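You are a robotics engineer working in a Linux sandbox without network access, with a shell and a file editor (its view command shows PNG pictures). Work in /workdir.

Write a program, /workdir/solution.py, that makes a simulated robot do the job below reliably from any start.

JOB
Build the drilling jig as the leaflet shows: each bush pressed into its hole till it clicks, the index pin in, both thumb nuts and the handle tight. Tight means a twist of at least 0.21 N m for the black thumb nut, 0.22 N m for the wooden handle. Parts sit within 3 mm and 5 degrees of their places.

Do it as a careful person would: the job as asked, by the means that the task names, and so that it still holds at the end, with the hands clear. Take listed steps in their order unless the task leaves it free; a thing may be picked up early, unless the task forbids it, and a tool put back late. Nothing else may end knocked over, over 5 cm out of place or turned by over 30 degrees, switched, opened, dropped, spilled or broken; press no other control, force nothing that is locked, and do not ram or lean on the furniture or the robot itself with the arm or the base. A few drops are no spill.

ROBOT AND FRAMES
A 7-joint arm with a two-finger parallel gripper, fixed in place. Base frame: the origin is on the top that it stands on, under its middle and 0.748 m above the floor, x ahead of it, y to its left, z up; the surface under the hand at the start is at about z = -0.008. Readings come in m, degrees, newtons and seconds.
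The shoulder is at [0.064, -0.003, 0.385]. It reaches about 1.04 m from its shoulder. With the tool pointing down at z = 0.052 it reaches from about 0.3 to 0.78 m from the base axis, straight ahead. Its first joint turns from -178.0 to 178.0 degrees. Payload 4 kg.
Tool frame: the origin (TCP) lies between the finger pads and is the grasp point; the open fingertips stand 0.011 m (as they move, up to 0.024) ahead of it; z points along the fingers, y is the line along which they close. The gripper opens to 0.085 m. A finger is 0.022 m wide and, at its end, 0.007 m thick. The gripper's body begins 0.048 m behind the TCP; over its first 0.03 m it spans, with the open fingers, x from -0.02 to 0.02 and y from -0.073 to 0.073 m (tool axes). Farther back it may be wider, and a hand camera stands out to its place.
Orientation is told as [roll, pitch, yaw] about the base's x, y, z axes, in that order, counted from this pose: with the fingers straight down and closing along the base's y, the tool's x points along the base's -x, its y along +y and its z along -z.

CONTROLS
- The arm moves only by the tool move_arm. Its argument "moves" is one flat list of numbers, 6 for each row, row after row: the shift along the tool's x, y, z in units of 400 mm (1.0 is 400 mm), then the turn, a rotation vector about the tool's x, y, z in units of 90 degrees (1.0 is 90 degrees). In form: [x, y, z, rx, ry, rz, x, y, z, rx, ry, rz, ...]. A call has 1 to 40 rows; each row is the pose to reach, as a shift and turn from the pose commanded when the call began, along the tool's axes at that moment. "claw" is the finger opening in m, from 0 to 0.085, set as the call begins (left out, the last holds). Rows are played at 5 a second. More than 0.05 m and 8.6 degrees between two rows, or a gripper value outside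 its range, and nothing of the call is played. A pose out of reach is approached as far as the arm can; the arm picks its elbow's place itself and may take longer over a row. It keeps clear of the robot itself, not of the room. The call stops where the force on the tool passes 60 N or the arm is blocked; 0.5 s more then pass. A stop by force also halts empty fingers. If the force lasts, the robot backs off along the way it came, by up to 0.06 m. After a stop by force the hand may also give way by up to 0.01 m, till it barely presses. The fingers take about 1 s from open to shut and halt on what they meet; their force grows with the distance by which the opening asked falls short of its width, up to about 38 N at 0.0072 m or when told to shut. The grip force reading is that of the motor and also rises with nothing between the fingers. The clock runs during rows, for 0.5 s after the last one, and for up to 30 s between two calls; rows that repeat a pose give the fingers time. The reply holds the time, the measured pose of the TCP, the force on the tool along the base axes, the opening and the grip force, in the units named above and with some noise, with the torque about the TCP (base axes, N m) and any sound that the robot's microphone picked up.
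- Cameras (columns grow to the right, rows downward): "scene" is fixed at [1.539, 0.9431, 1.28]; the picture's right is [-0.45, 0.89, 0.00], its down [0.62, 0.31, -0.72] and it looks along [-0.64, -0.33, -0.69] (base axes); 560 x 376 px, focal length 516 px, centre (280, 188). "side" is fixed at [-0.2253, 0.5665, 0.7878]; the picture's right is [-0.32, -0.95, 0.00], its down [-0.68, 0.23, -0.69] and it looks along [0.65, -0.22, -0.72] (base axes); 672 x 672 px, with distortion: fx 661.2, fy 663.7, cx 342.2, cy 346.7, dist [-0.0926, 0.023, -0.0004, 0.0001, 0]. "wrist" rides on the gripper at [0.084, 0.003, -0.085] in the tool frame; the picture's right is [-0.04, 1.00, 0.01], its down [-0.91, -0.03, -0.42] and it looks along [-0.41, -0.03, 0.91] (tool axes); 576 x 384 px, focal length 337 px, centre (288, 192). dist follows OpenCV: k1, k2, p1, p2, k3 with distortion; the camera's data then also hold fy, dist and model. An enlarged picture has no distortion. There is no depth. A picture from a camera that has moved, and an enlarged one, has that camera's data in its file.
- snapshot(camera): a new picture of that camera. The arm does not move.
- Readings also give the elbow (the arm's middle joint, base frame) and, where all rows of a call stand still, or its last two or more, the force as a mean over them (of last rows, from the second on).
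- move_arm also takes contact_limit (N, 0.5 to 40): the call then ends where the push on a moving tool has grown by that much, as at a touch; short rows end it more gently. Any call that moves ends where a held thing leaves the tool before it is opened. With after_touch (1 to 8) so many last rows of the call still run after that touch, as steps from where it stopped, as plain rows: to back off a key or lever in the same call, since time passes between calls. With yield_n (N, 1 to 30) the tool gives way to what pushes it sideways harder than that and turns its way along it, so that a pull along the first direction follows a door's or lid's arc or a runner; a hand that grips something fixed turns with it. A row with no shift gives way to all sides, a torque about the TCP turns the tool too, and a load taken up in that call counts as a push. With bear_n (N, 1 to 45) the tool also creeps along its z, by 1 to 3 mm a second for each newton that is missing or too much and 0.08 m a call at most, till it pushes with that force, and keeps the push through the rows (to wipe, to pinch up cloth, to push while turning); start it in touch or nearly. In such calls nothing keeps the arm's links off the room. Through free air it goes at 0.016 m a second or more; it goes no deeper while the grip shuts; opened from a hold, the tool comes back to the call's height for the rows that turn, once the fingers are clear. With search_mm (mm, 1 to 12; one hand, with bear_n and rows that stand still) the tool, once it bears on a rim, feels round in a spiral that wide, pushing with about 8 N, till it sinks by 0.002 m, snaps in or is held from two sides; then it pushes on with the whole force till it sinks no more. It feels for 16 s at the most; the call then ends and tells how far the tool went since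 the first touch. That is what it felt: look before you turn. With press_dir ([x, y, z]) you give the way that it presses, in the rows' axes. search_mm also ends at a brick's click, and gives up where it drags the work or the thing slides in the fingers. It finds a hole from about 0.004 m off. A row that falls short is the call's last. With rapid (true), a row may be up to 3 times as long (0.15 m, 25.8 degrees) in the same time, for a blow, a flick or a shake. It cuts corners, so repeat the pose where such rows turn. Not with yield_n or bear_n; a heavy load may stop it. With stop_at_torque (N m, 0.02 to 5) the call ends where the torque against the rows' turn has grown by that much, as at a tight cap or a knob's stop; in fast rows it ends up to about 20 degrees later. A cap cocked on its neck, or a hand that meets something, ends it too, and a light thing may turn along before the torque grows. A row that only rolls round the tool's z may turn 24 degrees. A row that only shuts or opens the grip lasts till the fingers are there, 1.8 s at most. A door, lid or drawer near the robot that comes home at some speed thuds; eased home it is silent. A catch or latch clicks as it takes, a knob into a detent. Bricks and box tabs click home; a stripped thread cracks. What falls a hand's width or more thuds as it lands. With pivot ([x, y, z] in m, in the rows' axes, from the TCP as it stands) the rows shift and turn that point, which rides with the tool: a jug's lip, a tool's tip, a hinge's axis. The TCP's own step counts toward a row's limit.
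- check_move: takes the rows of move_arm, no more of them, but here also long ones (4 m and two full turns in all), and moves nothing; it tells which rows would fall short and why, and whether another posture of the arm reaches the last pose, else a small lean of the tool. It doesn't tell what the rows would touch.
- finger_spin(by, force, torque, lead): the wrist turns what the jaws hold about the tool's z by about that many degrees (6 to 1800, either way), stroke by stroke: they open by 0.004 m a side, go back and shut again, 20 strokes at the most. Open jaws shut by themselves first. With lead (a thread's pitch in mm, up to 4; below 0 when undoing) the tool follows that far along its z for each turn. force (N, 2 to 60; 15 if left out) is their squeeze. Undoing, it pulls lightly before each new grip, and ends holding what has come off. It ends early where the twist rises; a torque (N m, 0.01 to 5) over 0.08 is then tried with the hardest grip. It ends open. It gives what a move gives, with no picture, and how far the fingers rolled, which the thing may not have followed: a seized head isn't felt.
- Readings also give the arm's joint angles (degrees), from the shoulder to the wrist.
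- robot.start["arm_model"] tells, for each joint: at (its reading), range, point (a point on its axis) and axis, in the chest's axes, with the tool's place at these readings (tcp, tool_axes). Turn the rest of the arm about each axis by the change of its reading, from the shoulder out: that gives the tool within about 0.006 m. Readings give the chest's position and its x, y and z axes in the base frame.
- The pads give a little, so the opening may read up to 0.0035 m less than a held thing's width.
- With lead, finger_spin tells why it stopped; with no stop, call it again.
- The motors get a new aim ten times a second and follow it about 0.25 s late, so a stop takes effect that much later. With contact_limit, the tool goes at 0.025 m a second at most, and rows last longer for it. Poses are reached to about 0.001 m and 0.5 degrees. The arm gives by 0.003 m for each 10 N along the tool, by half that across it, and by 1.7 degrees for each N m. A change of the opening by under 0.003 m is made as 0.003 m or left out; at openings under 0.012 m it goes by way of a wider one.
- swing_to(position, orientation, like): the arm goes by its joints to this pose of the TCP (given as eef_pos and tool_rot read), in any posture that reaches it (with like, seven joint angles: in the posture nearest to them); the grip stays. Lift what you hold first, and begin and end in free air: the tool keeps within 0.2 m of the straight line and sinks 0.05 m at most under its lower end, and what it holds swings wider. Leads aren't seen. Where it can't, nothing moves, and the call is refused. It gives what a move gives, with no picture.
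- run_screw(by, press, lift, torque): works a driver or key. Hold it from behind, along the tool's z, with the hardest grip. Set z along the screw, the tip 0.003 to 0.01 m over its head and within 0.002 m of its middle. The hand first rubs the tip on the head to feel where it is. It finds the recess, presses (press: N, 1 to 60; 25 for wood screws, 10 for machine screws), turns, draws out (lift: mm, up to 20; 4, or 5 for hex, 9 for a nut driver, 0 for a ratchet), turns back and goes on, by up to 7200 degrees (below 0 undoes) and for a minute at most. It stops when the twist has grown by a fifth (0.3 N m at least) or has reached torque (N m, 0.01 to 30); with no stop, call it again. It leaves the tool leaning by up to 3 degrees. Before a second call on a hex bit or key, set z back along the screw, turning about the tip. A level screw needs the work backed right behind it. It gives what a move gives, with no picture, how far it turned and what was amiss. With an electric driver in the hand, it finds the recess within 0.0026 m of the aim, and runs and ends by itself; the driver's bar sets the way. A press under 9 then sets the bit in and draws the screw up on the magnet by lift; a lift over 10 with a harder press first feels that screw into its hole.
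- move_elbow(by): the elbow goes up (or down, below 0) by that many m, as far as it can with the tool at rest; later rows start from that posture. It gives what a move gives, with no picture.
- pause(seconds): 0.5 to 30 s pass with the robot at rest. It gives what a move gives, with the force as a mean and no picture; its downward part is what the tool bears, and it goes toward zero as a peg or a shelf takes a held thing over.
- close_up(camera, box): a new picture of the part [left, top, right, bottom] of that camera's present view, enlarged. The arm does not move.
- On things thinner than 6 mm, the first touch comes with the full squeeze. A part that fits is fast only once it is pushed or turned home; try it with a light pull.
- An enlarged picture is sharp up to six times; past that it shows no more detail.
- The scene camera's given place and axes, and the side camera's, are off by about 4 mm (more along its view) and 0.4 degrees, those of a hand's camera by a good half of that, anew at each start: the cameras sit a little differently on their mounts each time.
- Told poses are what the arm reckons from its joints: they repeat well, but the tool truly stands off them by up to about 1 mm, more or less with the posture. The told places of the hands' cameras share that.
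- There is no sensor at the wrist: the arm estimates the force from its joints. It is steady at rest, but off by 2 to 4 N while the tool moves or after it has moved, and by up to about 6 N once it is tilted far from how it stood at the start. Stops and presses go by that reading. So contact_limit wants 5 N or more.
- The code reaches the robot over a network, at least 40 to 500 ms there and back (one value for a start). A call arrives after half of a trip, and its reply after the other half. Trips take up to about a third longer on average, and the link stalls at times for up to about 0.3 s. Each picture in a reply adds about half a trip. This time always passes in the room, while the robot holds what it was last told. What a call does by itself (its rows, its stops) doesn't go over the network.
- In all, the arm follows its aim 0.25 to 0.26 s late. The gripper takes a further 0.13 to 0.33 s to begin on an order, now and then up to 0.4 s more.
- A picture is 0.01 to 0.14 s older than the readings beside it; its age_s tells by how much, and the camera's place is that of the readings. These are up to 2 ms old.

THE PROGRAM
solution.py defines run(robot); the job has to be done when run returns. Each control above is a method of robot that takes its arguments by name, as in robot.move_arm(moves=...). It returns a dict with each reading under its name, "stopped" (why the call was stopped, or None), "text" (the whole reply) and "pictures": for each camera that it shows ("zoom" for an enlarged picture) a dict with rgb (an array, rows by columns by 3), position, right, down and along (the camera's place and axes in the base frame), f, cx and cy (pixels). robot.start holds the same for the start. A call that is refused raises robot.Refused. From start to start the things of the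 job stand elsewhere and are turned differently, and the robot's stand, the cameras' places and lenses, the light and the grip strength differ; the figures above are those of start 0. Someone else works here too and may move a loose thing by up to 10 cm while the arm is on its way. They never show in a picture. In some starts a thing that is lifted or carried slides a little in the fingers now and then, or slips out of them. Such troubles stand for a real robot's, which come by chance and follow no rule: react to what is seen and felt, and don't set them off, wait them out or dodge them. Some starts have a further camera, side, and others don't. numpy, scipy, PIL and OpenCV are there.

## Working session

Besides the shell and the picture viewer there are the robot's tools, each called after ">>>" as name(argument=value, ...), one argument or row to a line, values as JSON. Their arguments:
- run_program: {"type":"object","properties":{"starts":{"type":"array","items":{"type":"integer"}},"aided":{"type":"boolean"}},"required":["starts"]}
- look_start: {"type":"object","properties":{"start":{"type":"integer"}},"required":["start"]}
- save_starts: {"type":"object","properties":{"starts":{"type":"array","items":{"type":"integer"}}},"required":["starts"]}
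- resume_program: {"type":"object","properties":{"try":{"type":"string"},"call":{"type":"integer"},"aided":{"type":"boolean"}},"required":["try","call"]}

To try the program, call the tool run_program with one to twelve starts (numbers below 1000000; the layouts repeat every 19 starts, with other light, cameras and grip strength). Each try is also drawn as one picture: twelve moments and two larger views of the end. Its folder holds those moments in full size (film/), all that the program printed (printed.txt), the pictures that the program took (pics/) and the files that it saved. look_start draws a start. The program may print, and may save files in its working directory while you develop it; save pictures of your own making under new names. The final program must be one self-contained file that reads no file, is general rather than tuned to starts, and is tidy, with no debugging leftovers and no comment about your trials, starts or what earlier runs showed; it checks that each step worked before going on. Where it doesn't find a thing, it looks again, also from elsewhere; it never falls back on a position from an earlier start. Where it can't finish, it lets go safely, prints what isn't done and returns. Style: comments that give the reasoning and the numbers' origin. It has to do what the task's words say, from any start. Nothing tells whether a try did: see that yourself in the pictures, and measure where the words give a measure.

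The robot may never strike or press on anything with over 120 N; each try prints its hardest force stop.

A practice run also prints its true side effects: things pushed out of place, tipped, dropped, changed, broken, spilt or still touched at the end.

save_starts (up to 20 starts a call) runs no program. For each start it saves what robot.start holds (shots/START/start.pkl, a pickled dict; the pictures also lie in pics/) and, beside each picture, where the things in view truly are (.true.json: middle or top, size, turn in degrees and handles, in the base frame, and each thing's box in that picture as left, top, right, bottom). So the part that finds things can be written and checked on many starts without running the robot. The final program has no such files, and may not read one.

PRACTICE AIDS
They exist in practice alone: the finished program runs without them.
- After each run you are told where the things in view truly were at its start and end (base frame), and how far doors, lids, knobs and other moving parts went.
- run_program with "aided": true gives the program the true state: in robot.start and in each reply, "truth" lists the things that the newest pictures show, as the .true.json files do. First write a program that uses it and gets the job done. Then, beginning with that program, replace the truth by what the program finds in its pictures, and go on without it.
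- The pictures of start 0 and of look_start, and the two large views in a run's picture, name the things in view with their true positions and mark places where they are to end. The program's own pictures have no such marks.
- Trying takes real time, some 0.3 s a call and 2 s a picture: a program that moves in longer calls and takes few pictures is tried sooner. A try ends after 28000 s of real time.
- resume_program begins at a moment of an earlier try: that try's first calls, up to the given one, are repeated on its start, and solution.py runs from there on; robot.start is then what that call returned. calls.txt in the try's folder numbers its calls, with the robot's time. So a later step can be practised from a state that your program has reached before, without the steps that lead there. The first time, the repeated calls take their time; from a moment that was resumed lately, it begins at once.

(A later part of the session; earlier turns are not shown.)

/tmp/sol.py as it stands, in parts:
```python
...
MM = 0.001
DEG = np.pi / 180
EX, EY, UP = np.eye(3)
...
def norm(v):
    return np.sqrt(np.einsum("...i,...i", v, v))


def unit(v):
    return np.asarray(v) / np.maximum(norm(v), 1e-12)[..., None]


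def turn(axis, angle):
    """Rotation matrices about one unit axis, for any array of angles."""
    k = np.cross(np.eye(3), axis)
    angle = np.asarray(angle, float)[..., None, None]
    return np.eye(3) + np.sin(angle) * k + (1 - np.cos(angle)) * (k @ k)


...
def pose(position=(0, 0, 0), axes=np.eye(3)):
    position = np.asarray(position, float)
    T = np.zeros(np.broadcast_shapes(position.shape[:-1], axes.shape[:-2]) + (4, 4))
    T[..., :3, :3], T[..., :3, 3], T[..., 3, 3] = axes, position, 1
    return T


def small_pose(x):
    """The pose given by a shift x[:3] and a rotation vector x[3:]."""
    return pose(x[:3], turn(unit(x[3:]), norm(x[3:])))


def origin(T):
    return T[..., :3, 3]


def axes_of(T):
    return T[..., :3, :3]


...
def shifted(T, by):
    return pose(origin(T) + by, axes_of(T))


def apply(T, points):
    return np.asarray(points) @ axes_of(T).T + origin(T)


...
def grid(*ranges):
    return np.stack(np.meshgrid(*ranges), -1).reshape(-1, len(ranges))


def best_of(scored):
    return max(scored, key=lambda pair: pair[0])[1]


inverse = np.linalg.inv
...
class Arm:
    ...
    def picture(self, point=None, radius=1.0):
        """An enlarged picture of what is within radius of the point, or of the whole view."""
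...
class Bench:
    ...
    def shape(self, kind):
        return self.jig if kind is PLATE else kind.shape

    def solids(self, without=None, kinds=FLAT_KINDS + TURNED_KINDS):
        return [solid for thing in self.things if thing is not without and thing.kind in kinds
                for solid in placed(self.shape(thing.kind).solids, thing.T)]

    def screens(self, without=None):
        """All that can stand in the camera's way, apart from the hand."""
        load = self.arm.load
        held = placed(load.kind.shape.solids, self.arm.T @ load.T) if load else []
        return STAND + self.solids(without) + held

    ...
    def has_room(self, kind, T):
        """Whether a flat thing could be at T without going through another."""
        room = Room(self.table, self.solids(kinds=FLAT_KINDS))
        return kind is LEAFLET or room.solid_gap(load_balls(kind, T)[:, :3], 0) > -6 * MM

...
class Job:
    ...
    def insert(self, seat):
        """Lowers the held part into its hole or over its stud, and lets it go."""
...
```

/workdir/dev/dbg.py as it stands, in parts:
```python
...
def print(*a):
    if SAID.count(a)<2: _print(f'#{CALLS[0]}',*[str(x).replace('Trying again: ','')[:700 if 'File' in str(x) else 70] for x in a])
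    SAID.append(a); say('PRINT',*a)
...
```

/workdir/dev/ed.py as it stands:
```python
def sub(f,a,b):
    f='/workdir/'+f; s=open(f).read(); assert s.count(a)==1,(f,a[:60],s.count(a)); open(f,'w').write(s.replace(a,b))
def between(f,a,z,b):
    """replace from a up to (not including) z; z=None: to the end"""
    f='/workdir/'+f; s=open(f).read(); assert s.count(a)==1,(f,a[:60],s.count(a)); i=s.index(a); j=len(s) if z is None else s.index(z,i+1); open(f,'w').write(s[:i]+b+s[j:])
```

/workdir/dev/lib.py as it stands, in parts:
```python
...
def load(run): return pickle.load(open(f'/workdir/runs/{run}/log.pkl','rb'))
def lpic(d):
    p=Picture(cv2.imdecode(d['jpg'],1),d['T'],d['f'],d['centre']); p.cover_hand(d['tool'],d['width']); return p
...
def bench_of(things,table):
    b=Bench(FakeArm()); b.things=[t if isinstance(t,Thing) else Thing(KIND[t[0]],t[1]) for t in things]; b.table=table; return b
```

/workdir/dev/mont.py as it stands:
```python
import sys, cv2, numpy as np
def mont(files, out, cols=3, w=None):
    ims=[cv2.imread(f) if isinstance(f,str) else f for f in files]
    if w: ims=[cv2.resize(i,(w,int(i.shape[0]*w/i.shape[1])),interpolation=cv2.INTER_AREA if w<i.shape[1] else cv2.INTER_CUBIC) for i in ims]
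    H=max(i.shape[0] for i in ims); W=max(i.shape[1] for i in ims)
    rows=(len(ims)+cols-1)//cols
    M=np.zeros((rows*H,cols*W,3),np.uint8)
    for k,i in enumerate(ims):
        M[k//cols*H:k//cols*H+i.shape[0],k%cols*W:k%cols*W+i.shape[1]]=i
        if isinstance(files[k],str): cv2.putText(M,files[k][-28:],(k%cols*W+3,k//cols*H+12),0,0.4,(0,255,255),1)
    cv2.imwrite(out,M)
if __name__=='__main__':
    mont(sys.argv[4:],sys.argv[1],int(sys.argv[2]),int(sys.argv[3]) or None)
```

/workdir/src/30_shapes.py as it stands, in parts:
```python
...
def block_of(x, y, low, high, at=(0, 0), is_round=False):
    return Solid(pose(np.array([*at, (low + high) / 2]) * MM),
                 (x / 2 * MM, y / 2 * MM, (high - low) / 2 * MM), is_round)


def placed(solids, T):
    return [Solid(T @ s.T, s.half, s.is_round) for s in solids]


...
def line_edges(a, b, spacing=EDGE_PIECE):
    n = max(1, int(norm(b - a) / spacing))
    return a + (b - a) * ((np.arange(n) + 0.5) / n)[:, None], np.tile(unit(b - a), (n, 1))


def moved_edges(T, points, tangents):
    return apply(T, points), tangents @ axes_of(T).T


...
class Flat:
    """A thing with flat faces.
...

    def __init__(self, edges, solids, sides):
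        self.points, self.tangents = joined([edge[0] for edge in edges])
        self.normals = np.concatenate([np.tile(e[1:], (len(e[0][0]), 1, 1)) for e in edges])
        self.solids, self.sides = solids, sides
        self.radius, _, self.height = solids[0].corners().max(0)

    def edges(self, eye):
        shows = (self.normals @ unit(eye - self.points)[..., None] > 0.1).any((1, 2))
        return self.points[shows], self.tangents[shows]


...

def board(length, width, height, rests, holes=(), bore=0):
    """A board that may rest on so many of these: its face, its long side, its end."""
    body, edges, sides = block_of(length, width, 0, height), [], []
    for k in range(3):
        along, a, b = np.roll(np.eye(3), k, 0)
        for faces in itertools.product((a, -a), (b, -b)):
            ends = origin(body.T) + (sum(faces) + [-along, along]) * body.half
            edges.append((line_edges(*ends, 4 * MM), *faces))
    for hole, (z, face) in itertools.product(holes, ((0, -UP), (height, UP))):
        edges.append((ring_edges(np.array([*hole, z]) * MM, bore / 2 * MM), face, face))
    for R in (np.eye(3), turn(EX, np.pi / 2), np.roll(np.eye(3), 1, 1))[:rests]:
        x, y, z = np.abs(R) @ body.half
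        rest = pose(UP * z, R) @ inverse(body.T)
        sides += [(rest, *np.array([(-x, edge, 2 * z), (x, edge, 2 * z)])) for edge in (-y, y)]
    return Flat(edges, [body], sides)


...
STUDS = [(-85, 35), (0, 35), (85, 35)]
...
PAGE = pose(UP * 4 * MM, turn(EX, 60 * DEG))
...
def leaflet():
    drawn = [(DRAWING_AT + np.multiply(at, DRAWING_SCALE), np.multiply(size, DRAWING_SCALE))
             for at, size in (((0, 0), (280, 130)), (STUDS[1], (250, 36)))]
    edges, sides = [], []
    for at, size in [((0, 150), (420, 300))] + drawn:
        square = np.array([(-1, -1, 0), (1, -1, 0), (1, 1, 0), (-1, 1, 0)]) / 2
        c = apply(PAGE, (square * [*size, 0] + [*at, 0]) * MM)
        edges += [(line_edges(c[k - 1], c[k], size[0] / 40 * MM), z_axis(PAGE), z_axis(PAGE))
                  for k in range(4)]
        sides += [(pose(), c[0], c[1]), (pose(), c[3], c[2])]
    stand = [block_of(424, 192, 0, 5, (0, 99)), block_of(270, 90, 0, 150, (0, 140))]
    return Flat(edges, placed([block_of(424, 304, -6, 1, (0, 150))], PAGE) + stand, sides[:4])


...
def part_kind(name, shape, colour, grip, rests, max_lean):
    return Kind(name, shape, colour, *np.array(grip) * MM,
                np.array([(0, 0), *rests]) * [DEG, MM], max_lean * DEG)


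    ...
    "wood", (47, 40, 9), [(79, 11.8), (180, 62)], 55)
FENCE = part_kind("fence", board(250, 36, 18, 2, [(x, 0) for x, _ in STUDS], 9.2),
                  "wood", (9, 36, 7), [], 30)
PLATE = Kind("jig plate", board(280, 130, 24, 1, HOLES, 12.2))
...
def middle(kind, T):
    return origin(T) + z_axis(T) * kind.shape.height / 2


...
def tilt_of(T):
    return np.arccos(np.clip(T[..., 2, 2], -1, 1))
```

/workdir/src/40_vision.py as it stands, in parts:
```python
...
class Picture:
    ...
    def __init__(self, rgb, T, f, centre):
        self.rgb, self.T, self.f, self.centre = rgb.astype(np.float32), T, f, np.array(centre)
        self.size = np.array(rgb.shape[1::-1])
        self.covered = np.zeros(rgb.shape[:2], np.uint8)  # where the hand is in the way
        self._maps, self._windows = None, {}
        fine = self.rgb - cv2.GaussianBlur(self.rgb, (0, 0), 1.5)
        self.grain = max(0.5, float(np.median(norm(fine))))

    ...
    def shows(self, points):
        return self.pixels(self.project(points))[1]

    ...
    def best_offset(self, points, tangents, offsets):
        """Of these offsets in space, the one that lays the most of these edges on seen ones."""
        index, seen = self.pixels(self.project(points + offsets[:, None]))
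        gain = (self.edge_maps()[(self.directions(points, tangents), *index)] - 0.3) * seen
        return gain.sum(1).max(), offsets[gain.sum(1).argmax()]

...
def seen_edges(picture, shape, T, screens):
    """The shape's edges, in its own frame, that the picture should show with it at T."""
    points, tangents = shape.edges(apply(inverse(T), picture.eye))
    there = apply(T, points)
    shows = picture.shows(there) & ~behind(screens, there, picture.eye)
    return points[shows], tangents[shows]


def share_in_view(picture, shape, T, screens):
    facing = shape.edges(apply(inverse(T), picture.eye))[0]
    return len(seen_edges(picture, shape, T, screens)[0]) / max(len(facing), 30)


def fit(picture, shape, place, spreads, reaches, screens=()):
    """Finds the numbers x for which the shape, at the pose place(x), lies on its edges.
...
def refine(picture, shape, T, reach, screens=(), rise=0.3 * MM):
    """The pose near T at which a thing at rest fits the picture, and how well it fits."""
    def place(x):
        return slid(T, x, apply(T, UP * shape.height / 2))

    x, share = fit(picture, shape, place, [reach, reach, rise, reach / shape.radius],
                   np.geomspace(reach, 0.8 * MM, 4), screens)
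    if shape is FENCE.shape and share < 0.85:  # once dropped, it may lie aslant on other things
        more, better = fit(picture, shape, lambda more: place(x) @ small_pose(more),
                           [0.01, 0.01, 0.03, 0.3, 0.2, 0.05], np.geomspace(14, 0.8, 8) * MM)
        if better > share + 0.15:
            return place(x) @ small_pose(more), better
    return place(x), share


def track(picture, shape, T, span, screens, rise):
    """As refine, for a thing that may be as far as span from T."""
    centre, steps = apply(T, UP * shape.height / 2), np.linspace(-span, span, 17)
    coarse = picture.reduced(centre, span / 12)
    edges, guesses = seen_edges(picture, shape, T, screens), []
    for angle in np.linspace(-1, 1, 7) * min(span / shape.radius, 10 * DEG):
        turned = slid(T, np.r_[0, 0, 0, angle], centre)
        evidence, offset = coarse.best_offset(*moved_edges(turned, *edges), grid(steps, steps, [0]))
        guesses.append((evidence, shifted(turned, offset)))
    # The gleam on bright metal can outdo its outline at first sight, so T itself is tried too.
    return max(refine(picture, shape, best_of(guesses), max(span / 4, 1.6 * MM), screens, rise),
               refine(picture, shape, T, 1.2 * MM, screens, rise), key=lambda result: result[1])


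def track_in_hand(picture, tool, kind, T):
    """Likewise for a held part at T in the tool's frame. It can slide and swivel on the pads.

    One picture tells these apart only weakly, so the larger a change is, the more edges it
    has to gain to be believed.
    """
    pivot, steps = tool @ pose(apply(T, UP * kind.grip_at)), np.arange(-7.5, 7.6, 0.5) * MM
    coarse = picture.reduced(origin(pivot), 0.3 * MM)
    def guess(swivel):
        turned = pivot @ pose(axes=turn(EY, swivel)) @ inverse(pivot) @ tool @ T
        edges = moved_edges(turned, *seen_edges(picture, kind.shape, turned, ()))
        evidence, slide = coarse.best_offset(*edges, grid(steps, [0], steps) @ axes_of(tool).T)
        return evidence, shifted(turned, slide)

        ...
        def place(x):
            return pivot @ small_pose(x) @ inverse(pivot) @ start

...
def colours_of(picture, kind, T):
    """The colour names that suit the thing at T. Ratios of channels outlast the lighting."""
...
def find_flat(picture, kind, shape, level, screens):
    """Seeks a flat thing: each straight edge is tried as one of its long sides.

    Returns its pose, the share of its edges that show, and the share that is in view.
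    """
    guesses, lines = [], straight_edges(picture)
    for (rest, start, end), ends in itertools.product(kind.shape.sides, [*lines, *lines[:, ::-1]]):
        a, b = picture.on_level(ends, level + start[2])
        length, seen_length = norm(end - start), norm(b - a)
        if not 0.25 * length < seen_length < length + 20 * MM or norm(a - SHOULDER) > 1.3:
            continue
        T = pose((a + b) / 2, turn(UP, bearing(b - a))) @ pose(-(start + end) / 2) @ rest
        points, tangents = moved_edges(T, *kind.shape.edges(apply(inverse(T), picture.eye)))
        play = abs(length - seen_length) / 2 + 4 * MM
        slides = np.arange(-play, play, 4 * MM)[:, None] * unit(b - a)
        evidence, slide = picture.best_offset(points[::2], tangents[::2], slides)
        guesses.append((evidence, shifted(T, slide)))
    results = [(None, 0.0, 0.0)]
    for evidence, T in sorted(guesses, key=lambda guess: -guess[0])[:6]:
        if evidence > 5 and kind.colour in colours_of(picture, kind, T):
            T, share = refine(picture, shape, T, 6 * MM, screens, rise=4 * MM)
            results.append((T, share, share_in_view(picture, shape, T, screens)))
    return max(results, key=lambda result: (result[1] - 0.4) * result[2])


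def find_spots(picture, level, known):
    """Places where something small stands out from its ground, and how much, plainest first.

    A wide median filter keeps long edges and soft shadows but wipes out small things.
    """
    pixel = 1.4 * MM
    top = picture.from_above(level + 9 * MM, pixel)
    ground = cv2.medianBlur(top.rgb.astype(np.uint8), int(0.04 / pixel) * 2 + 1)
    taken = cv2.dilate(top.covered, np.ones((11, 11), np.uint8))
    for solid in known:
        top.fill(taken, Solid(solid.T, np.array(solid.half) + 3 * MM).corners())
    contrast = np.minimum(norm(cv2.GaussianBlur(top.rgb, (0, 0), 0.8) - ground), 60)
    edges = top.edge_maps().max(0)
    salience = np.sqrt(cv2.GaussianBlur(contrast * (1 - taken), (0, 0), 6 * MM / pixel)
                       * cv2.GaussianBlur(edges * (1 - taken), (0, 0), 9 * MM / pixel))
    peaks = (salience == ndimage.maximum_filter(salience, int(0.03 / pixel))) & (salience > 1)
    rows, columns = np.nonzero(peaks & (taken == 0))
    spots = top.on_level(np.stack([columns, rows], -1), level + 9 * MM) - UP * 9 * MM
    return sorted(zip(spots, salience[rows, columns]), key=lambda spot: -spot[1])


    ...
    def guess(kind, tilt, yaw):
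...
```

```bash
cd /workdir && python - <<'E'
import sys; sys.path.insert(0,'dev')
from ed import *
# fence: aslant fit
between('src/40_vision.py','    if shape is FENCE.shape and share < 0.85','def track(','''    return place(x), share


def refine_aslant(picture, shape, T):
    """Likewise for a bar that has fallen on other things, where T only has its line right.

    It is then nearer to the eye than T, one end more than the other, and may have rolled.
    """
    body = shape.solids[0].T
    sight, guesses = unit(picture.eye - origin(T @ body)), []
    for pitch, roll in grid(range(-16, 17, 4), (-24, -12, 0, 12, 24)) * DEG:
        R = turn(unit(np.cross(sight, T[:3, 0])), pitch) @ axes_of(T) @ turn(EX, roll)
        turned = pose(origin(T @ body), R) @ inverse(body)
        offsets = grid(range(-39, 40, 3), range(0, 81, 8)) * MM @ [R[:, 0], sight]
        edges = moved_edges(turned, *shape.edges(apply(inverse(turned), picture.eye)))
        evidence, offset = picture.best_offset(*edges, offsets)
        guesses.append((evidence, shifted(turned, offset)))
    start = best_of(guesses)
    x, share = fit(picture, shape, lambda x: start @ small_pose(x), [5 * MM] * 3 + [4 * DEG] * 3,
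                   np.geomspace(4, 0.8, 5) * MM)
    return start @ small_pose(x), share


''')
between('src/40_vision.py','    results = [(None, 0.0, 0.0)]','def find_spots','''    results = [(None, 0.0, 0.0)]
    for evidence, T in sorted(guesses, key=lambda guess: -guess[0])[:6]:
        if evidence > 5 and kind.colour in colours_of(picture, kind, T):
            T, share = refine(picture, shape, T, 6 * MM, screens, rise=4 * MM)
            if kind is FENCE and share < 0.85:
                T, share = refine_aslant(picture, shape, T)
            results.append((T, share, share_in_view(picture, shape, T, screens)))
    return max(results, key=lambda result: (result[1] - 0.4) * result[2])


''')
sub('src/30_shapes.py','''def board(length, width, height, rests, holes=(), bore=0):
    """A board that may rest on so many of these: its face, its long side, its end."""
''','''def board(length, width, height, rests, holes=(), bore=0, pieces=(4, 4, 4)):
    """A board that may rest on so many of these: its face, its long side, its end."""
''')
sub('src/30_shapes.py','line_edges(*ends, 4 * MM), *faces','line_edges(*ends, pieces[k] * MM), *faces')
sub('src/30_shapes.py','''FENCE = part_kind("fence", board(250, 36, 18, 2, [(x, 0) for x, _ in STUDS], 9.2),
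''','''# Any batten has long edges, so the fence's count for less than its ends and holes.
FENCE = part_kind("fence", board(250, 36, 18, 2, [(x, 0) for x, _ in STUDS], 9.2, (10, 3, 3)),
''')
sub('src/30_shapes.py','''    def __init__(self, edges, solids, sides):
''','''    def __init__(self, edges, solids, sides, least_facing=0.1):
''')
sub('src/30_shapes.py','''        self.solids, self.sides = solids, sides
''','''        self.solids, self.sides, self.least_facing = solids, sides, least_facing
''')
sub('src/30_shapes.py','[..., None] > 0.1).any((1, 2))','[..., None] > self.least_facing).any((1, 2))')
sub('src/30_shapes.py','''    return Flat(edges, placed([block_of(424, 304, -6, 1, (0, 150))], PAGE) + stand, sides[:4])
''','''    page = placed([block_of(424, 304, -6, 1, (0, 150))], PAGE)
    return Flat(edges, page + stand, sides[:4], 0.3)  # edge on, any straight line would pass for it
''')
E
cat > dev/ev_fence.py <<'E'
import os; os.environ['OMP_NUM_THREADS']=os.environ['OPENBLAS_NUM_THREADS']='1'
import sys; sys.path.insert(0,'/workdir/dev')
from lib import *
from multiprocessing import Pool
cv2.setNumThreads(1)
def one(a):
    run,i,d=a; p=lpic(d); b=bench_of([t for t in d['things'] if t[0]!='fence'],d['table']); t=time.time()
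    T,s,v=find_flat(p,FENCE,FENCE.shape,d['table'],b.screens()); t=time.time()-t
    tr=[x for x in d['truth'] or [] if 'fence' in x['name']]
    c=np.array(tr[0]['centre']) if tr else None
    seen=c is not None and p.shows(c[None])[0] and c[2]>-.05
    e=norm(middle(FENCE,T)-c)*1e3 if T is not None and c is not None else 999
    if seen or (s>.7 and v>.5): return f"{run[4:]} {i} {'SEEN' if seen else '    '} s{s:.2f} v{v:.2f} err{e:.0f} "+(f"t{tilt_of(T)/DEG:.0f} n{len(seen_edges(p,FENCE.shape,T,b.screens())[0])} room{int(b.has_room(FENCE,T))}" if T is not None else '')+(f" true t{tr[0]['tilt']}" if seen else '')+f' {t:.1f}s'
if __name__=='__main__':
    J=[(r,i,d) for r in sys.argv[1:] for i,d in enumerate(load(r)['pics']) if d['who'] in('search','inspect')]
    print(len(J))
    for r in Pool(2).imap(one,J):
        if r: print(r)
E
python dev/ev_fence.py 016_start1 016_start8 016_start9 016_start16 | paste - - | column -t -s$'\t'
```

```text
bash: column: command not found
```

```bash
cd /workdir && ls src dev && wc -l src/* && cat dev/build.sh && ls | head -50
```

```text
dev:
base0.py
build.sh
dbg.py
ed.py
ev_fence.py
ev_hold.py
ev_ident.py
ev_plan.py
ev_shape.py
ev_spots.py
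ev_take.py
exp_lib.py
grid.py
hold_view.py
judge.py
kin0.py
lg.sh
lib.py
mont.py
plan_view.py
show.py
t_data.py
t_fence.py
t_job.py
t_settle.py
t_survey.py
truth.py

src:
10_geometry.py
20_collision.py
30_shapes.py
35_grips.py
40_vision.py
50_arm.py
60_bench.py
70_handling.py
80_job.py
  159 src/10_geometry.py
  200 src/20_collision.py
  244 src/30_shapes.py
   94 src/35_grips.py
  419 src/40_vision.py
  127 src/50_arm.py
  274 src/60_bench.py
  191 src/70_handling.py
  241 src/80_job.py
 1949 total
#!/bin/bash
cd /workdir; cat src/*.py "$@" > solution.py
dev
pics
runs
shots
solution.py
src
start0
view
```

```bash
cd /workdir && cat src/60_bench.py
```

```text
# ---------------------------------------------------------------------------
# The bench: what lies where, and the looking that keeps that up to date.
# ---------------------------------------------------------------------------

TALLEST_THING = 0.28  # the leaflet, with the table's height in doubt
CAMERA_DOWN = np.array([EY, EX, -UP]).T
# A thing is looked at 8 degrees above the picture's middle, clear of the fingertips.
GAZE = pose(axes=turn(EX, 8 * DEG))
# Shares of a thing's edges: a true find shows 0.8 and more of them, a chance one under 0.7.
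FOUND, STILL_THERE = 0.76, 0.6


class Missing(Exception):
    """A thing was not found in a search of the whole table."""


class Bench:
    def __init__(self, arm):
        self.arm, self.rng = arm, np.random.default_rng(0)
        self.table, self.table_felt = 0.0, False  # the robot stands on it, about
        self.things = []
        self.ground = []  # places where something has stood, so that there is table there
        self.jig = jig_shape([])
        # Before the hand travels on, it rises to this height by the way that it came down.
        self.free_height, self.way_up = TALLEST_THING + 0.1, UP

    def all(self, kind):
        return [thing for thing in self.things if thing.kind is kind]

    def the(self, kind):
        """A thing of that kind, first one that lies on another. It is sought if none is known."""
        self.search([kind])
        if not self.all(kind):
            raise Missing(f"no {kind.name} is to be seen")
        return max(self.all(kind), key=lambda thing: underside(kind, thing.T) > self.table + 0.01)

    def add(self, kind, T):
        self.things.append(Thing(kind, T))
        self.ground.append(origin(T))
        return self.things[-1]

    def forget(self, thing):
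        self.things = [other for other in self.things if other is not thing]

    def shape(self, kind):
        return self.jig if kind is PLATE else kind.shape

    def solids(self, without=None, kinds=FLAT_KINDS + TURNED_KINDS):
        return [solid for thing in self.things if thing is not without and thing.kind in kinds
                for solid in placed(self.shape(thing.kind).solids, thing.T)]

    def screens(self, without=None):
        """All that can stand in the camera's way, apart from the hand."""
        load = self.arm.load
        held = placed(load.kind.shape.solids, self.arm.T @ load.T) if load else []
        return STAND + self.solids(without) + held

    def room(self, floor=0.0):
        return Room(self.table + (floor if self.all(LEAFLET) else TALLEST_THING), self.solids())

    # -- Getting about --

    def rise(self):
        left = self.free_height - self.arm.T[2, 3]
        if left > 3 * MM:
            self.arm.shift(self.way_up / self.way_up[2] * left, 0.06)

    def travel(self, q):
        """Goes to a posture. With the floor raised so, it also clears parts not yet seen."""
        self.rise()
        self.free_height = -np.inf
        for refusals in range(4):
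            stops = self.room(floor=20 * MM).route(self.arm.q, q, self.arm.balls(), self.rng, refusals)
            if stops is None:
                break
            with suppress(Refusal):
                for stop in stops:
                    self.arm.swing(stop, (60 - 12 * refusals) * DEG)
                self.free_height = self.arm.T[2, 3]
                return
        raise Setback("there is no clear way for the arm")

    def go(self, ways, opening, dislike=0.0):
        """Travels to the beginning of the best of the ways, and returns its index.

        Along the way the fingers are that far open.
        """
        q, cost = self.room().rate(ways, hand_balls(opening), self.arm.q)
        best = np.argmin(cost + dislike)
        if np.isinf((cost + dislike)[best]):
            raise Setback("the arm cannot get there")
        self.rise()
        if not self.arm.load and opening < self.arm.width:
            self.arm.set_opening(opening)
        self.travel(q[best])
        self.way_up = origin(ways[best, 0] - ways[best, -1]) if ways.shape[1] > 1 else UP
        if not self.arm.load:
            self.arm.set_opening(opening)
        return best

    def view(self, point, distance, slants, headings=circle(12), of=None):
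        """Aims the camera at a point from one of the slants (degrees), the earlier the better.

        A little chance in the choice lets a second look come from elsewhere.
        """
        towards, rank, farther = grid(headings, range(len(slants)), (0, 0.3)).T
        R = turn(UP, towards) @ turn(EY, -np.take(slants, rank.astype(int)) * DEG) @ CAMERA_DOWN
        eyes = point - R[..., 2] * distance * (1 + farther[:, None])
        patch, solids = point + heading(circle(8)) * 15 * MM, STAND + self.solids(of)
        hidden = behind(solids, patch, eyes[:, None]).mean(1)
        tools = pose(eyes, R) @ inverse(self.arm.told_mount @ GAZE)
        self.go(tools[:, None], FULL_OPENING,
                0.3 * rank + 5 * (hidden + farther) + 0.3 * self.rng.random(len(tools)))

    # -- Finding things --

    def search(self, kinds, rounds=(1, 2, 3)):
        """Looks over the table, near the hand first, until all of these kinds are known.

        Each round looks from between the last one's views and heeds fainter spots. From
        round 1 on it looks on top of things too, and from round 2 on it doubts the parts it knows.
        """
        focus = np.r_[origin(self.arm.T)[:2], self.table]
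        foot = np.r_[SHOULDER[:2], self.table]
        for round_ in rounds:
            # Three rings of views 0.3 m apart cover all that the arm can reach.
            points = [foot + heading(bearing(focus - foot) + angle + round_ * 2.4 / count) * radius
                      for radius, count in ((0.24, 5), (0.5, 10), (0.77, 14))
                      for angle in circle(count)]
            points = [p for p in points if not self.table_felt
                      or norm(p - self.ground).min() < 0.4 + 0.05 * round_]
            for point in [focus] + sorted(points, key=lambda p: norm(p - focus)):
                missing = [kind for kind in kinds if len(self.all(kind)) < kinds.count(kind)]
                if not missing:
                    return
                with suppress(Setback):
                    if missing[0] in TURNED_KINDS:
                        self.view(point, 0.42, (20, 30, 10, -15))
                        self.take_stock(round_)
                    else:
                        self.view(point, 0.56, (10, 0, 20))
                        self.note_flats(self.arm.picture())

    def take_stock(self, round_=0):
        """Notes the things in the present view, as thoroughly as that round of a search does."""
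        picture = self.arm.picture()
        self.note_flats(picture)
        if not self.table_felt:
            return
        flats = STAND + self.solids(kinds=FLAT_KINDS)
        table = Solid(pose(np.r_[SHOULDER[:2], self.table]), (1.02, 1.02, 0), True)  # within reach
        boards = [solid for solid in flats if not solid.is_round and solid.top() < 0.12]
        for ground in [table] + boards * (round_ > 0):
            known = [solid for solid in (flats if round_ > 1 else self.screens())
                     if solid.top() > ground.top() + 1 * MM]
            spots = [spot for spot, salience in find_spots(picture, ground.top(), known)
                     if salience > 3 - 0.4 * round_ and ground.distance(spot) < 1 * MM]
            for spot in spots[:16]:
                if round_ > 1 or self.room().solid_gap(spot + UP[None] * 7 * MM, 0) > 4 * MM:
                    self.note_part(spot)

    def note_flats(self, picture):
        """Checks the known flat things against the picture, and seeks the others in it."""
        for kind in FLAT_KINDS:
            shape, known = self.shape(kind), next(iter(self.all(kind)), None)
            if known and share_in_view(picture, shape, known.T, self.screens(known)) < 0.55:
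                continue
            if known:
                with suppress(Setback):
                    self.check(known, picture, 10 * MM)
                    continue
            T, share, in_view = find_flat(picture, kind, shape, self.table, self.screens())
            if share > FOUND + 0.05 and in_view > 0.6 and self.has_room(kind, T):
                self.add(kind, T)
            elif known and kind is LEAFLET:
                self.things.append(known)  # it hardly shows edge on, and is too tall to forget

    def has_room(self, kind, T):
        """Whether a flat thing could be at T without going through another."""
        room = Room(self.table, self.solids(kinds=FLAT_KINDS))
        return kind is LEAFLET or room.solid_gap(load_balls(kind, T)[:, :3], 0) > -6 * MM

    def note_part(self, spot):
        """Looks closely at a spot, and notes the turned part that lies there, if any."""
        picture = self.arm.picture(spot + UP * 12 * MM, 50 * MM)
        for plate in self.all(PLATE):  # so that nothing built in is taken for a loose part
            for solid in placed(self.jig.solids, plate.T):
                if solid.is_round and solid.top() > plate.T[2, 3] + PLATE_TOP + 1 * MM:
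                    picture.fill(picture.covered, solid_points(solid))
        kind, T, share = identify(picture, spot, TURNED_KINDS, self.screens(self.part_at(spot)))
        if share < FOUND:
            return None
        self.forget(self.part_at(middle(kind, T)))
        return self.add(kind, T)

    def part_at(self, point):
        return next((thing for thing in self.things if thing.kind in TURNED_KINDS
                     and norm((middle(thing.kind, thing.T) - point)[:2]) < 15 * MM), None)

    def check(self, thing, picture, span=6 * MM):
        """Measures a thing anew in the picture, or forgets it if it is no longer there."""
        rise = 0.3 if thing.kind in TURNED_KINDS else 1 if self.table_felt else 5
        thing.T, share = track(picture, self.shape(thing.kind), thing.T, span, self.screens(thing),
                               rise * MM)
        if share < STILL_THERE:
            self.forget(thing)
            raise Setback(f"the {thing.kind.name} is not where it was")

    def inspect(self, thing):
        """Takes a close look at a loose part and at what is round it."""
        centre = middle(thing.kind, thing.T)
        if thing.kind in FLAT_KINDS:
            self.view(centre, 0.3, (15, 25, 5, 35), of=thing)
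            self.check(thing, self.arm.picture(), 10 * MM)
            found = thing
        else:
            try:
                self.view(centre, 0.22, (30, 20, 40, 10, -15, 50, -30), of=thing)
            finally:
                self.forget(thing)
            found = self.note_part(np.r_[centre[:2], underside(thing.kind, thing.T)])
        self.take_stock()
        if found not in self.all(thing.kind):
            raise Setback(f"the {thing.kind.name} is not where it was")
        return found

    # -- Measuring --

    def calibrate(self):
        """Measures how the hand camera truly sits."""
        arm = self.arm
        self.rise()
        arm.set_opening(FULL_OPENING)
        picture = arm.picture()
        picture.covered[:] = 0
        error, share = camera_error(picture, arm.T)
        if share < 0.85:
            self.view(origin(arm.T) * [1, 1, 0], 0.56, (10, 0, 20))  # for another background
            raise Setback("the camera does not see the fingers clearly")
        arm.camera_error = arm.camera_error @ error

    def hover(self, point, height, opening=0.0):
        """Brings the fingertips over a point of the jig, upright if the arm reaches so far."""
        tools, leans = pinches(point, 0, opening, circle(12), (0, 8, 16, 25))
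        self.go(descents(tools, height, 3 * MM), opening, 8 * leans)

    def feel_table(self):
        """Measures the table's height with a touch on the plate."""
        self.hover(apply(self.inspect(self.the(PLATE)).T, UP * PLATE_TOP), 30 * MM)
        if self.arm.shift(-UP * 55 * MM, CREEP, TOUCH):
            raise Setback("the plate was not felt where it was seen")
        self.table, self.table_felt = tip_height(self.arm.T, 0) - PLATE_TOP, True
        for thing in self.things:
            thing.T[2, 3] += self.table - underside(thing.kind, thing.T)

    def read_leaflet(self):
        """The kind of part for each hole, from the colours in the "from above" drawing."""
        leaflet = self.the(LEAFLET)
        facing = bearing(leaflet.T[:, 1]) + np.linspace(-0.9, 0.9, 7)
        self.view(apply(leaflet.T @ PAGE, (0.04, 0.1, 0)), 0.42, (35, 25, 15, 5), facing, leaflet)
        self.check(leaflet, self.arm.picture(), 20 * MM)
        # A head is drawn 9.5 mm wide; a ring at 3.4 mm misses both its rim and its bore.
        dots = np.pad(DRAWING_AT + np.multiply(HOLES, DRAWING_SCALE), ((0, 0), (0, 1)))
        rings = apply(leaflet.T @ PAGE, (dots[:, None] + heading(circle(16)) * 3.4) * MM)
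        picture = self.arm.picture(rings.mean((0, 1)), 65 * MM)
        paper = np.percentile(picture.rgb, 85, (0, 1))
        r, g, b = (np.median(sample(picture.rgb, picture.project(rings)), 1) / paper).T
        kinds = list(np.where(g / r < 0.62, PIN, np.where(b / r < 0.72, GOLD, SILVER)))
        if not picture.shows(rings).all() or kinds.count(PIN) != 1:
            raise Setback("the leaflet could not be read")
        self.arm.tint = self.arm.tint * paper / paper[1]  # white paper shows the light's colour
        return kinds
```

```bash
cd /workdir && cat src/70_handling.py
```

```text
# ---------------------------------------------------------------------------
# Taking parts up and putting them down.
# ---------------------------------------------------------------------------

LET_GO = 7 * MM  # by which the fingers open to let a part go
SECOND_GRIP = 30.0  # the cost of having to put a part down and take it anew


@dataclass
class Grasp:
    cost: float
    way: np.ndarray
    opening: float
    hold: np.ndarray
    width: float


class Hand:
    def __init__(self, bench):
        self.bench, self.arm = bench, bench.arm
        self.failed_grasps = []  # tool poses to shun, so that the next try differs

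    def seat_ways(self, seat, holds):
        """For each hold, the ways that bring the part down into its seat, from all sides."""
        kind, plate = seat.kind, self.bench.the(PLATE).T
        sides = pose(axes=turn(UP, circle(2 if kind is FENCE else 24)))
        home = plate @ seat.T @ sides @ inverse(holds)[..., None, :, :]
        tools = kept_above(home, kind.grip_width, plate[2, 3] + seat.floor)
        # They begin where the part clears the mouth and, later, the empty fingers the part.
        under_mouth = seat.mouth - seat.T[2, 3] - (tools - home)[..., 2, 3]
        under_top = (plate @ seat.T)[2, 3] + kind.shape.height - tip_height(home, kind.grip_width)
        return descents(tools, np.maximum(under_mouth, under_top + THREAD * seat.screwed) + 14 * MM, 0)

    def seat_costs(self, seat, holds):
        """How awkward it is to fit a part in each of these holds."""
        costs = np.full(len(holds), SECOND_GRIP)
        fitting = lean_of(holds) < (seat.kind.max_lean + 1 * DEG if seat else 0)
        if fitting.any():
            ways = self.seat_ways(seat, holds[fitting])
            _, cost = self.bench.room().rate(np.concatenate(ways),
                                             hand_balls(seat.kind.grip_width + LET_GO), self.arm.q)
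            costs[fitting] = cost.reshape(len(ways), -1).min(1) + 6 * lean_of(holds[fitting]) ** 2
        return costs.clip(0, SECOND_GRIP)

    def plan(self, thing, seat):
        """The best grasp of a part, if possible one in which it can go straight to the seat.

        Under an overhang the hand comes in along its fingers instead of straight down, and
        beside a wall it takes the part off its middle, to lay it in the open first.
        """
        for aside, slantwise in itertools.product(np.array([0, 7, -7]) * MM, (False, True)):
            grasp = min(self.grasps(thing, None if aside else seat, aside, slantwise),
                        key=lambda grasp: grasp.cost)
            if np.isfinite(grasp.cost):
                break
        return grasp

    def grasps(self, thing, seat, aside, slantwise):
        """The best grasp for each opening of the fingers.

        A lying part is taken with the tool leaning toward its shank; leaning the other way
        then stands it up. Where the arm has no room for that, it is taken askew or by its
        ends, to be laid down better.
        """
        kind, bench = thing.kind, self.bench
        lying, inverted = (abs(tilt_of(thing.T) - tilt) < 0.8 for tilt in (np.pi / 2, np.pi))
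        skews = np.array([0, -12, 12, -25, 25] if lying else range(0, 180, 15)) * DEG
        room = Room(bench.table, bench.solids(thing) + placed(kind.shape.solids, thing.T))
        band = apply(thing.T, UP * kind.grip_at)
        for across in (k for k in (1, 2) if abs(thing.T[2, k]) < 0.75):
            (holds, width), endwise = holds_of(kind, thing.T, across, aside), across == 2
            turns = skews[:1 if endwise or kind is FENCE else None, None]
            turned = np.array([slid(thing.T, np.r_[0, 0, 0, angle], band) for angle in turns])
            tools = np.concatenate(turned[:, None] @ inverse(holds))
            dislike = np.where(lying & (turns != 0), SECOND_GRIP + 10 * np.abs(turns),
                               self.seat_costs(seat, holds)).ravel()
            dislike += 6 * (lean_of(tools) - inverted * 45 * DEG) ** 2 + 4 * endwise
            for failed in self.failed_grasps:
                dislike += 8 * (np.abs(tools - failed).max((1, 2)) < 0.2)
            holds = inverse(tools) @ thing.T if lying else np.tile(holds, (len(turns), 1, 1))
            back = -z_axis(tools) if slantwise else UP
            ways = np.stack([shifted(tools, back * by * MM) for by in (45, 20, 0)], 1)
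            for opening in np.minimum(width + np.array([24, 12, 6]) * MM, FULL_OPENING):
                cost = room.rate(ways, hand_balls(opening), self.arm.q)[1] + dislike
                best = cost.argmin()
                yield Grasp(cost[best], ways[best], opening, holds[best], width)

    def take(self, thing, seat=None):
        """Picks a part up. Tells whether it is held so that it can go to the seat."""
        arm, bench = self.arm, self.bench
        thing = bench.inspect(thing)
        kind, seen_at, grasp = thing.kind, thing.T, self.plan(thing, seat)
        if np.isinf(grasp.cost):
            if seat:
                self.make_room(thing)
            raise Setback(f"the hand cannot get at the {kind.name}")
        self.failed_grasps.append(grasp.way[-1])  # until it has worked
        bench.go(grasp.way[None], grasp.opening)
        # A last look, since it may have been moved meanwhile.
        bench.check(thing, arm.picture(middle(kind, thing.T), 25 * MM + kind.shape.radius))
        way = shifted(grasp.way, middle(kind, thing.T) - middle(kind, seen_at))
        arm.settle(way[0])
        if not arm.move(way[-1], 0.02, TOUCH) and norm(origin(arm.T - way[-1])) > 2 * MM:
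            raise Setback(f"the hand met something on its way down to the {kind.name}")
        arm.set_opening(0)
        wider = arm.width - grasp.width  # the pads give up to 3.5 mm; a part askew is wider
        if not -4 * MM < wider < 10 * MM:
            arm.set_opening(grasp.opening)
            raise Setback(f"the fingers did not get hold of the {kind.name}")
        self.failed_grasps = []
        arm.load = Thing(kind, inverse(arm.T) @ way[-1] @ grasp.hold)
        arm.load.T[1, 3] = grasp.hold[1, 3]  # the jaws have centred it
        bench.forget(thing)
        bench.rise()
        return grasp.cost < SECOND_GRIP and wider < 1.5 * MM

    def make_room(self, thing):
        """Moves the nearest other part away from a part that is hemmed in."""
        def distance(other):
            return min(solid.distance(middle(thing.kind, thing.T))
                       for solid in placed(other.kind.shape.solids, other.T))

        near = [other for other in self.bench.things
                if other is not thing and other.kind.grip_width and distance(other) < 0.05]
        if near:
            self.take(min(near, key=distance))
            self.put_down()

    def check_hold(self):
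        """Measures how the part sits in the fingers. Returns how far that is from before."""
        arm, load = self.arm, self.arm.load
        size = max(load.kind.shape.radius, load.kind.shape.height / 2)
        picture = arm.picture(middle(load.kind, arm.T @ load.T), size + 14 * MM)
        hold, share = track_in_hand(picture, arm.T, load.kind, load.T)
        if share < STILL_THERE:
            raise Setback(f"the {load.kind.name} is not seen where it was in the fingers")
        corners = load.kind.shape.solids[0].corners()
        change, load.T = norm(apply(hold, corners) - apply(load.T, corners)).max(), hold
        return change

    def correct_hold(self, height):
        """Moves the hold along the camera's line of sight so that the part is so much higher.

        That is the direction which a picture tells least well, and a touch exactly.
        """
        arm = self.arm
        sight = unit(origin(arm.told_mount) - origin(arm.load.T))
        steepness = arm.T[2, :3] @ sight
        if steepness > 0.5:
            arm.load.T = shifted(arm.load.T, sight * height / steepness)

    def let_go(self):
        self.arm.load = None
        self.arm.set_opening(min(self.arm.width + LET_GO, FULL_OPENING))

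    def put_down(self, seat=None):
        """Lays the part in an open place, if possible so that the next grasp suits the seat."""
        arm, bench, kind = self.arm, self.bench, self.arm.load.kind
        spots = bench.rng.dirichlet(np.full(len(bench.ground), 2 / len(bench.ground)), 400) @ bench.ground
        spots[:, 2] = bench.table
        room = bench.room()
        merit = (room.solid_gap(spots[:, None], 0.1)
                 - (np.abs(norm((spots - SHOULDER)[:, :2]) - 0.52) - 0.08).clip(0))
        tilts = {SPACER: [0], FENCE: [0], NUT: [0, np.pi / 2]}.get(kind, [np.pi / 2])
        rests = np.array([at_rest(kind, tilt, yaw, spot) @ pose(axes=turn(UP, flip))
                          for spot in spots[np.argsort(-merit)[:24:4]]
                          for tilt in tilts for yaw in circle(12) for flip in circle(2)])
        crowded = room.solid_gap(ball_centres(rests, load_balls(kind, pose())), 0) < 10 * MM
        head_outward = (z_axis(rests) * unit(origin(rests) - SHOULDER)).sum(1)
        dislike = np.where(crowded, np.inf, 0) + 3 * tilt_of(rests) + 2 * head_outward
        opening = min(arm.width + LET_GO, FULL_OPENING)
        # Where the hand cannot lean far enough, the part is set down aslant and tips the rest.
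        for aslant in np.array([0, -10, 10, -20, 20, -35, 35, -50, 50, -90, 90]) * DEG:
            parts = rests @ pose(axes=turn(EX if kind is FENCE else EY, aslant))
            lowest = ball_centres(parts, load_balls(kind, pose()))[..., 2].min(1, keepdims=True)
            parts = shifted(parts, UP * (bench.table - lowest) * (aslant != 0))
            tools = kept_above(parts @ inverse(arm.load.T), arm.width, bench.table)
            ways = descents(tools, 45 * MM, 0)
            cost = room.rate(ways, hand_balls(opening), arm.q)[1] + dislike
            if np.isfinite(cost).any():
                break
        choices = np.argsort(cost)[:np.isfinite(cost).sum().clip(1, 8)]
        best = next((k for k in choices if not seat
                     or self.plan(Thing(kind, rests[k]), seat).cost < SECOND_GRIP), choices[0])
        bench.go(ways[[best]], opening, cost[best])
        arm.move(shifted(tools[best], UP * 8 * MM), 0.02, TOUCH)
        arm.move(shifted(tools[best], -UP * 0.5 * MM), CREEP, TOUCH)
        self.let_go()
        bench.things.insert(0, Thing(kind, rests[best]))  # first, so that it is taken next
```

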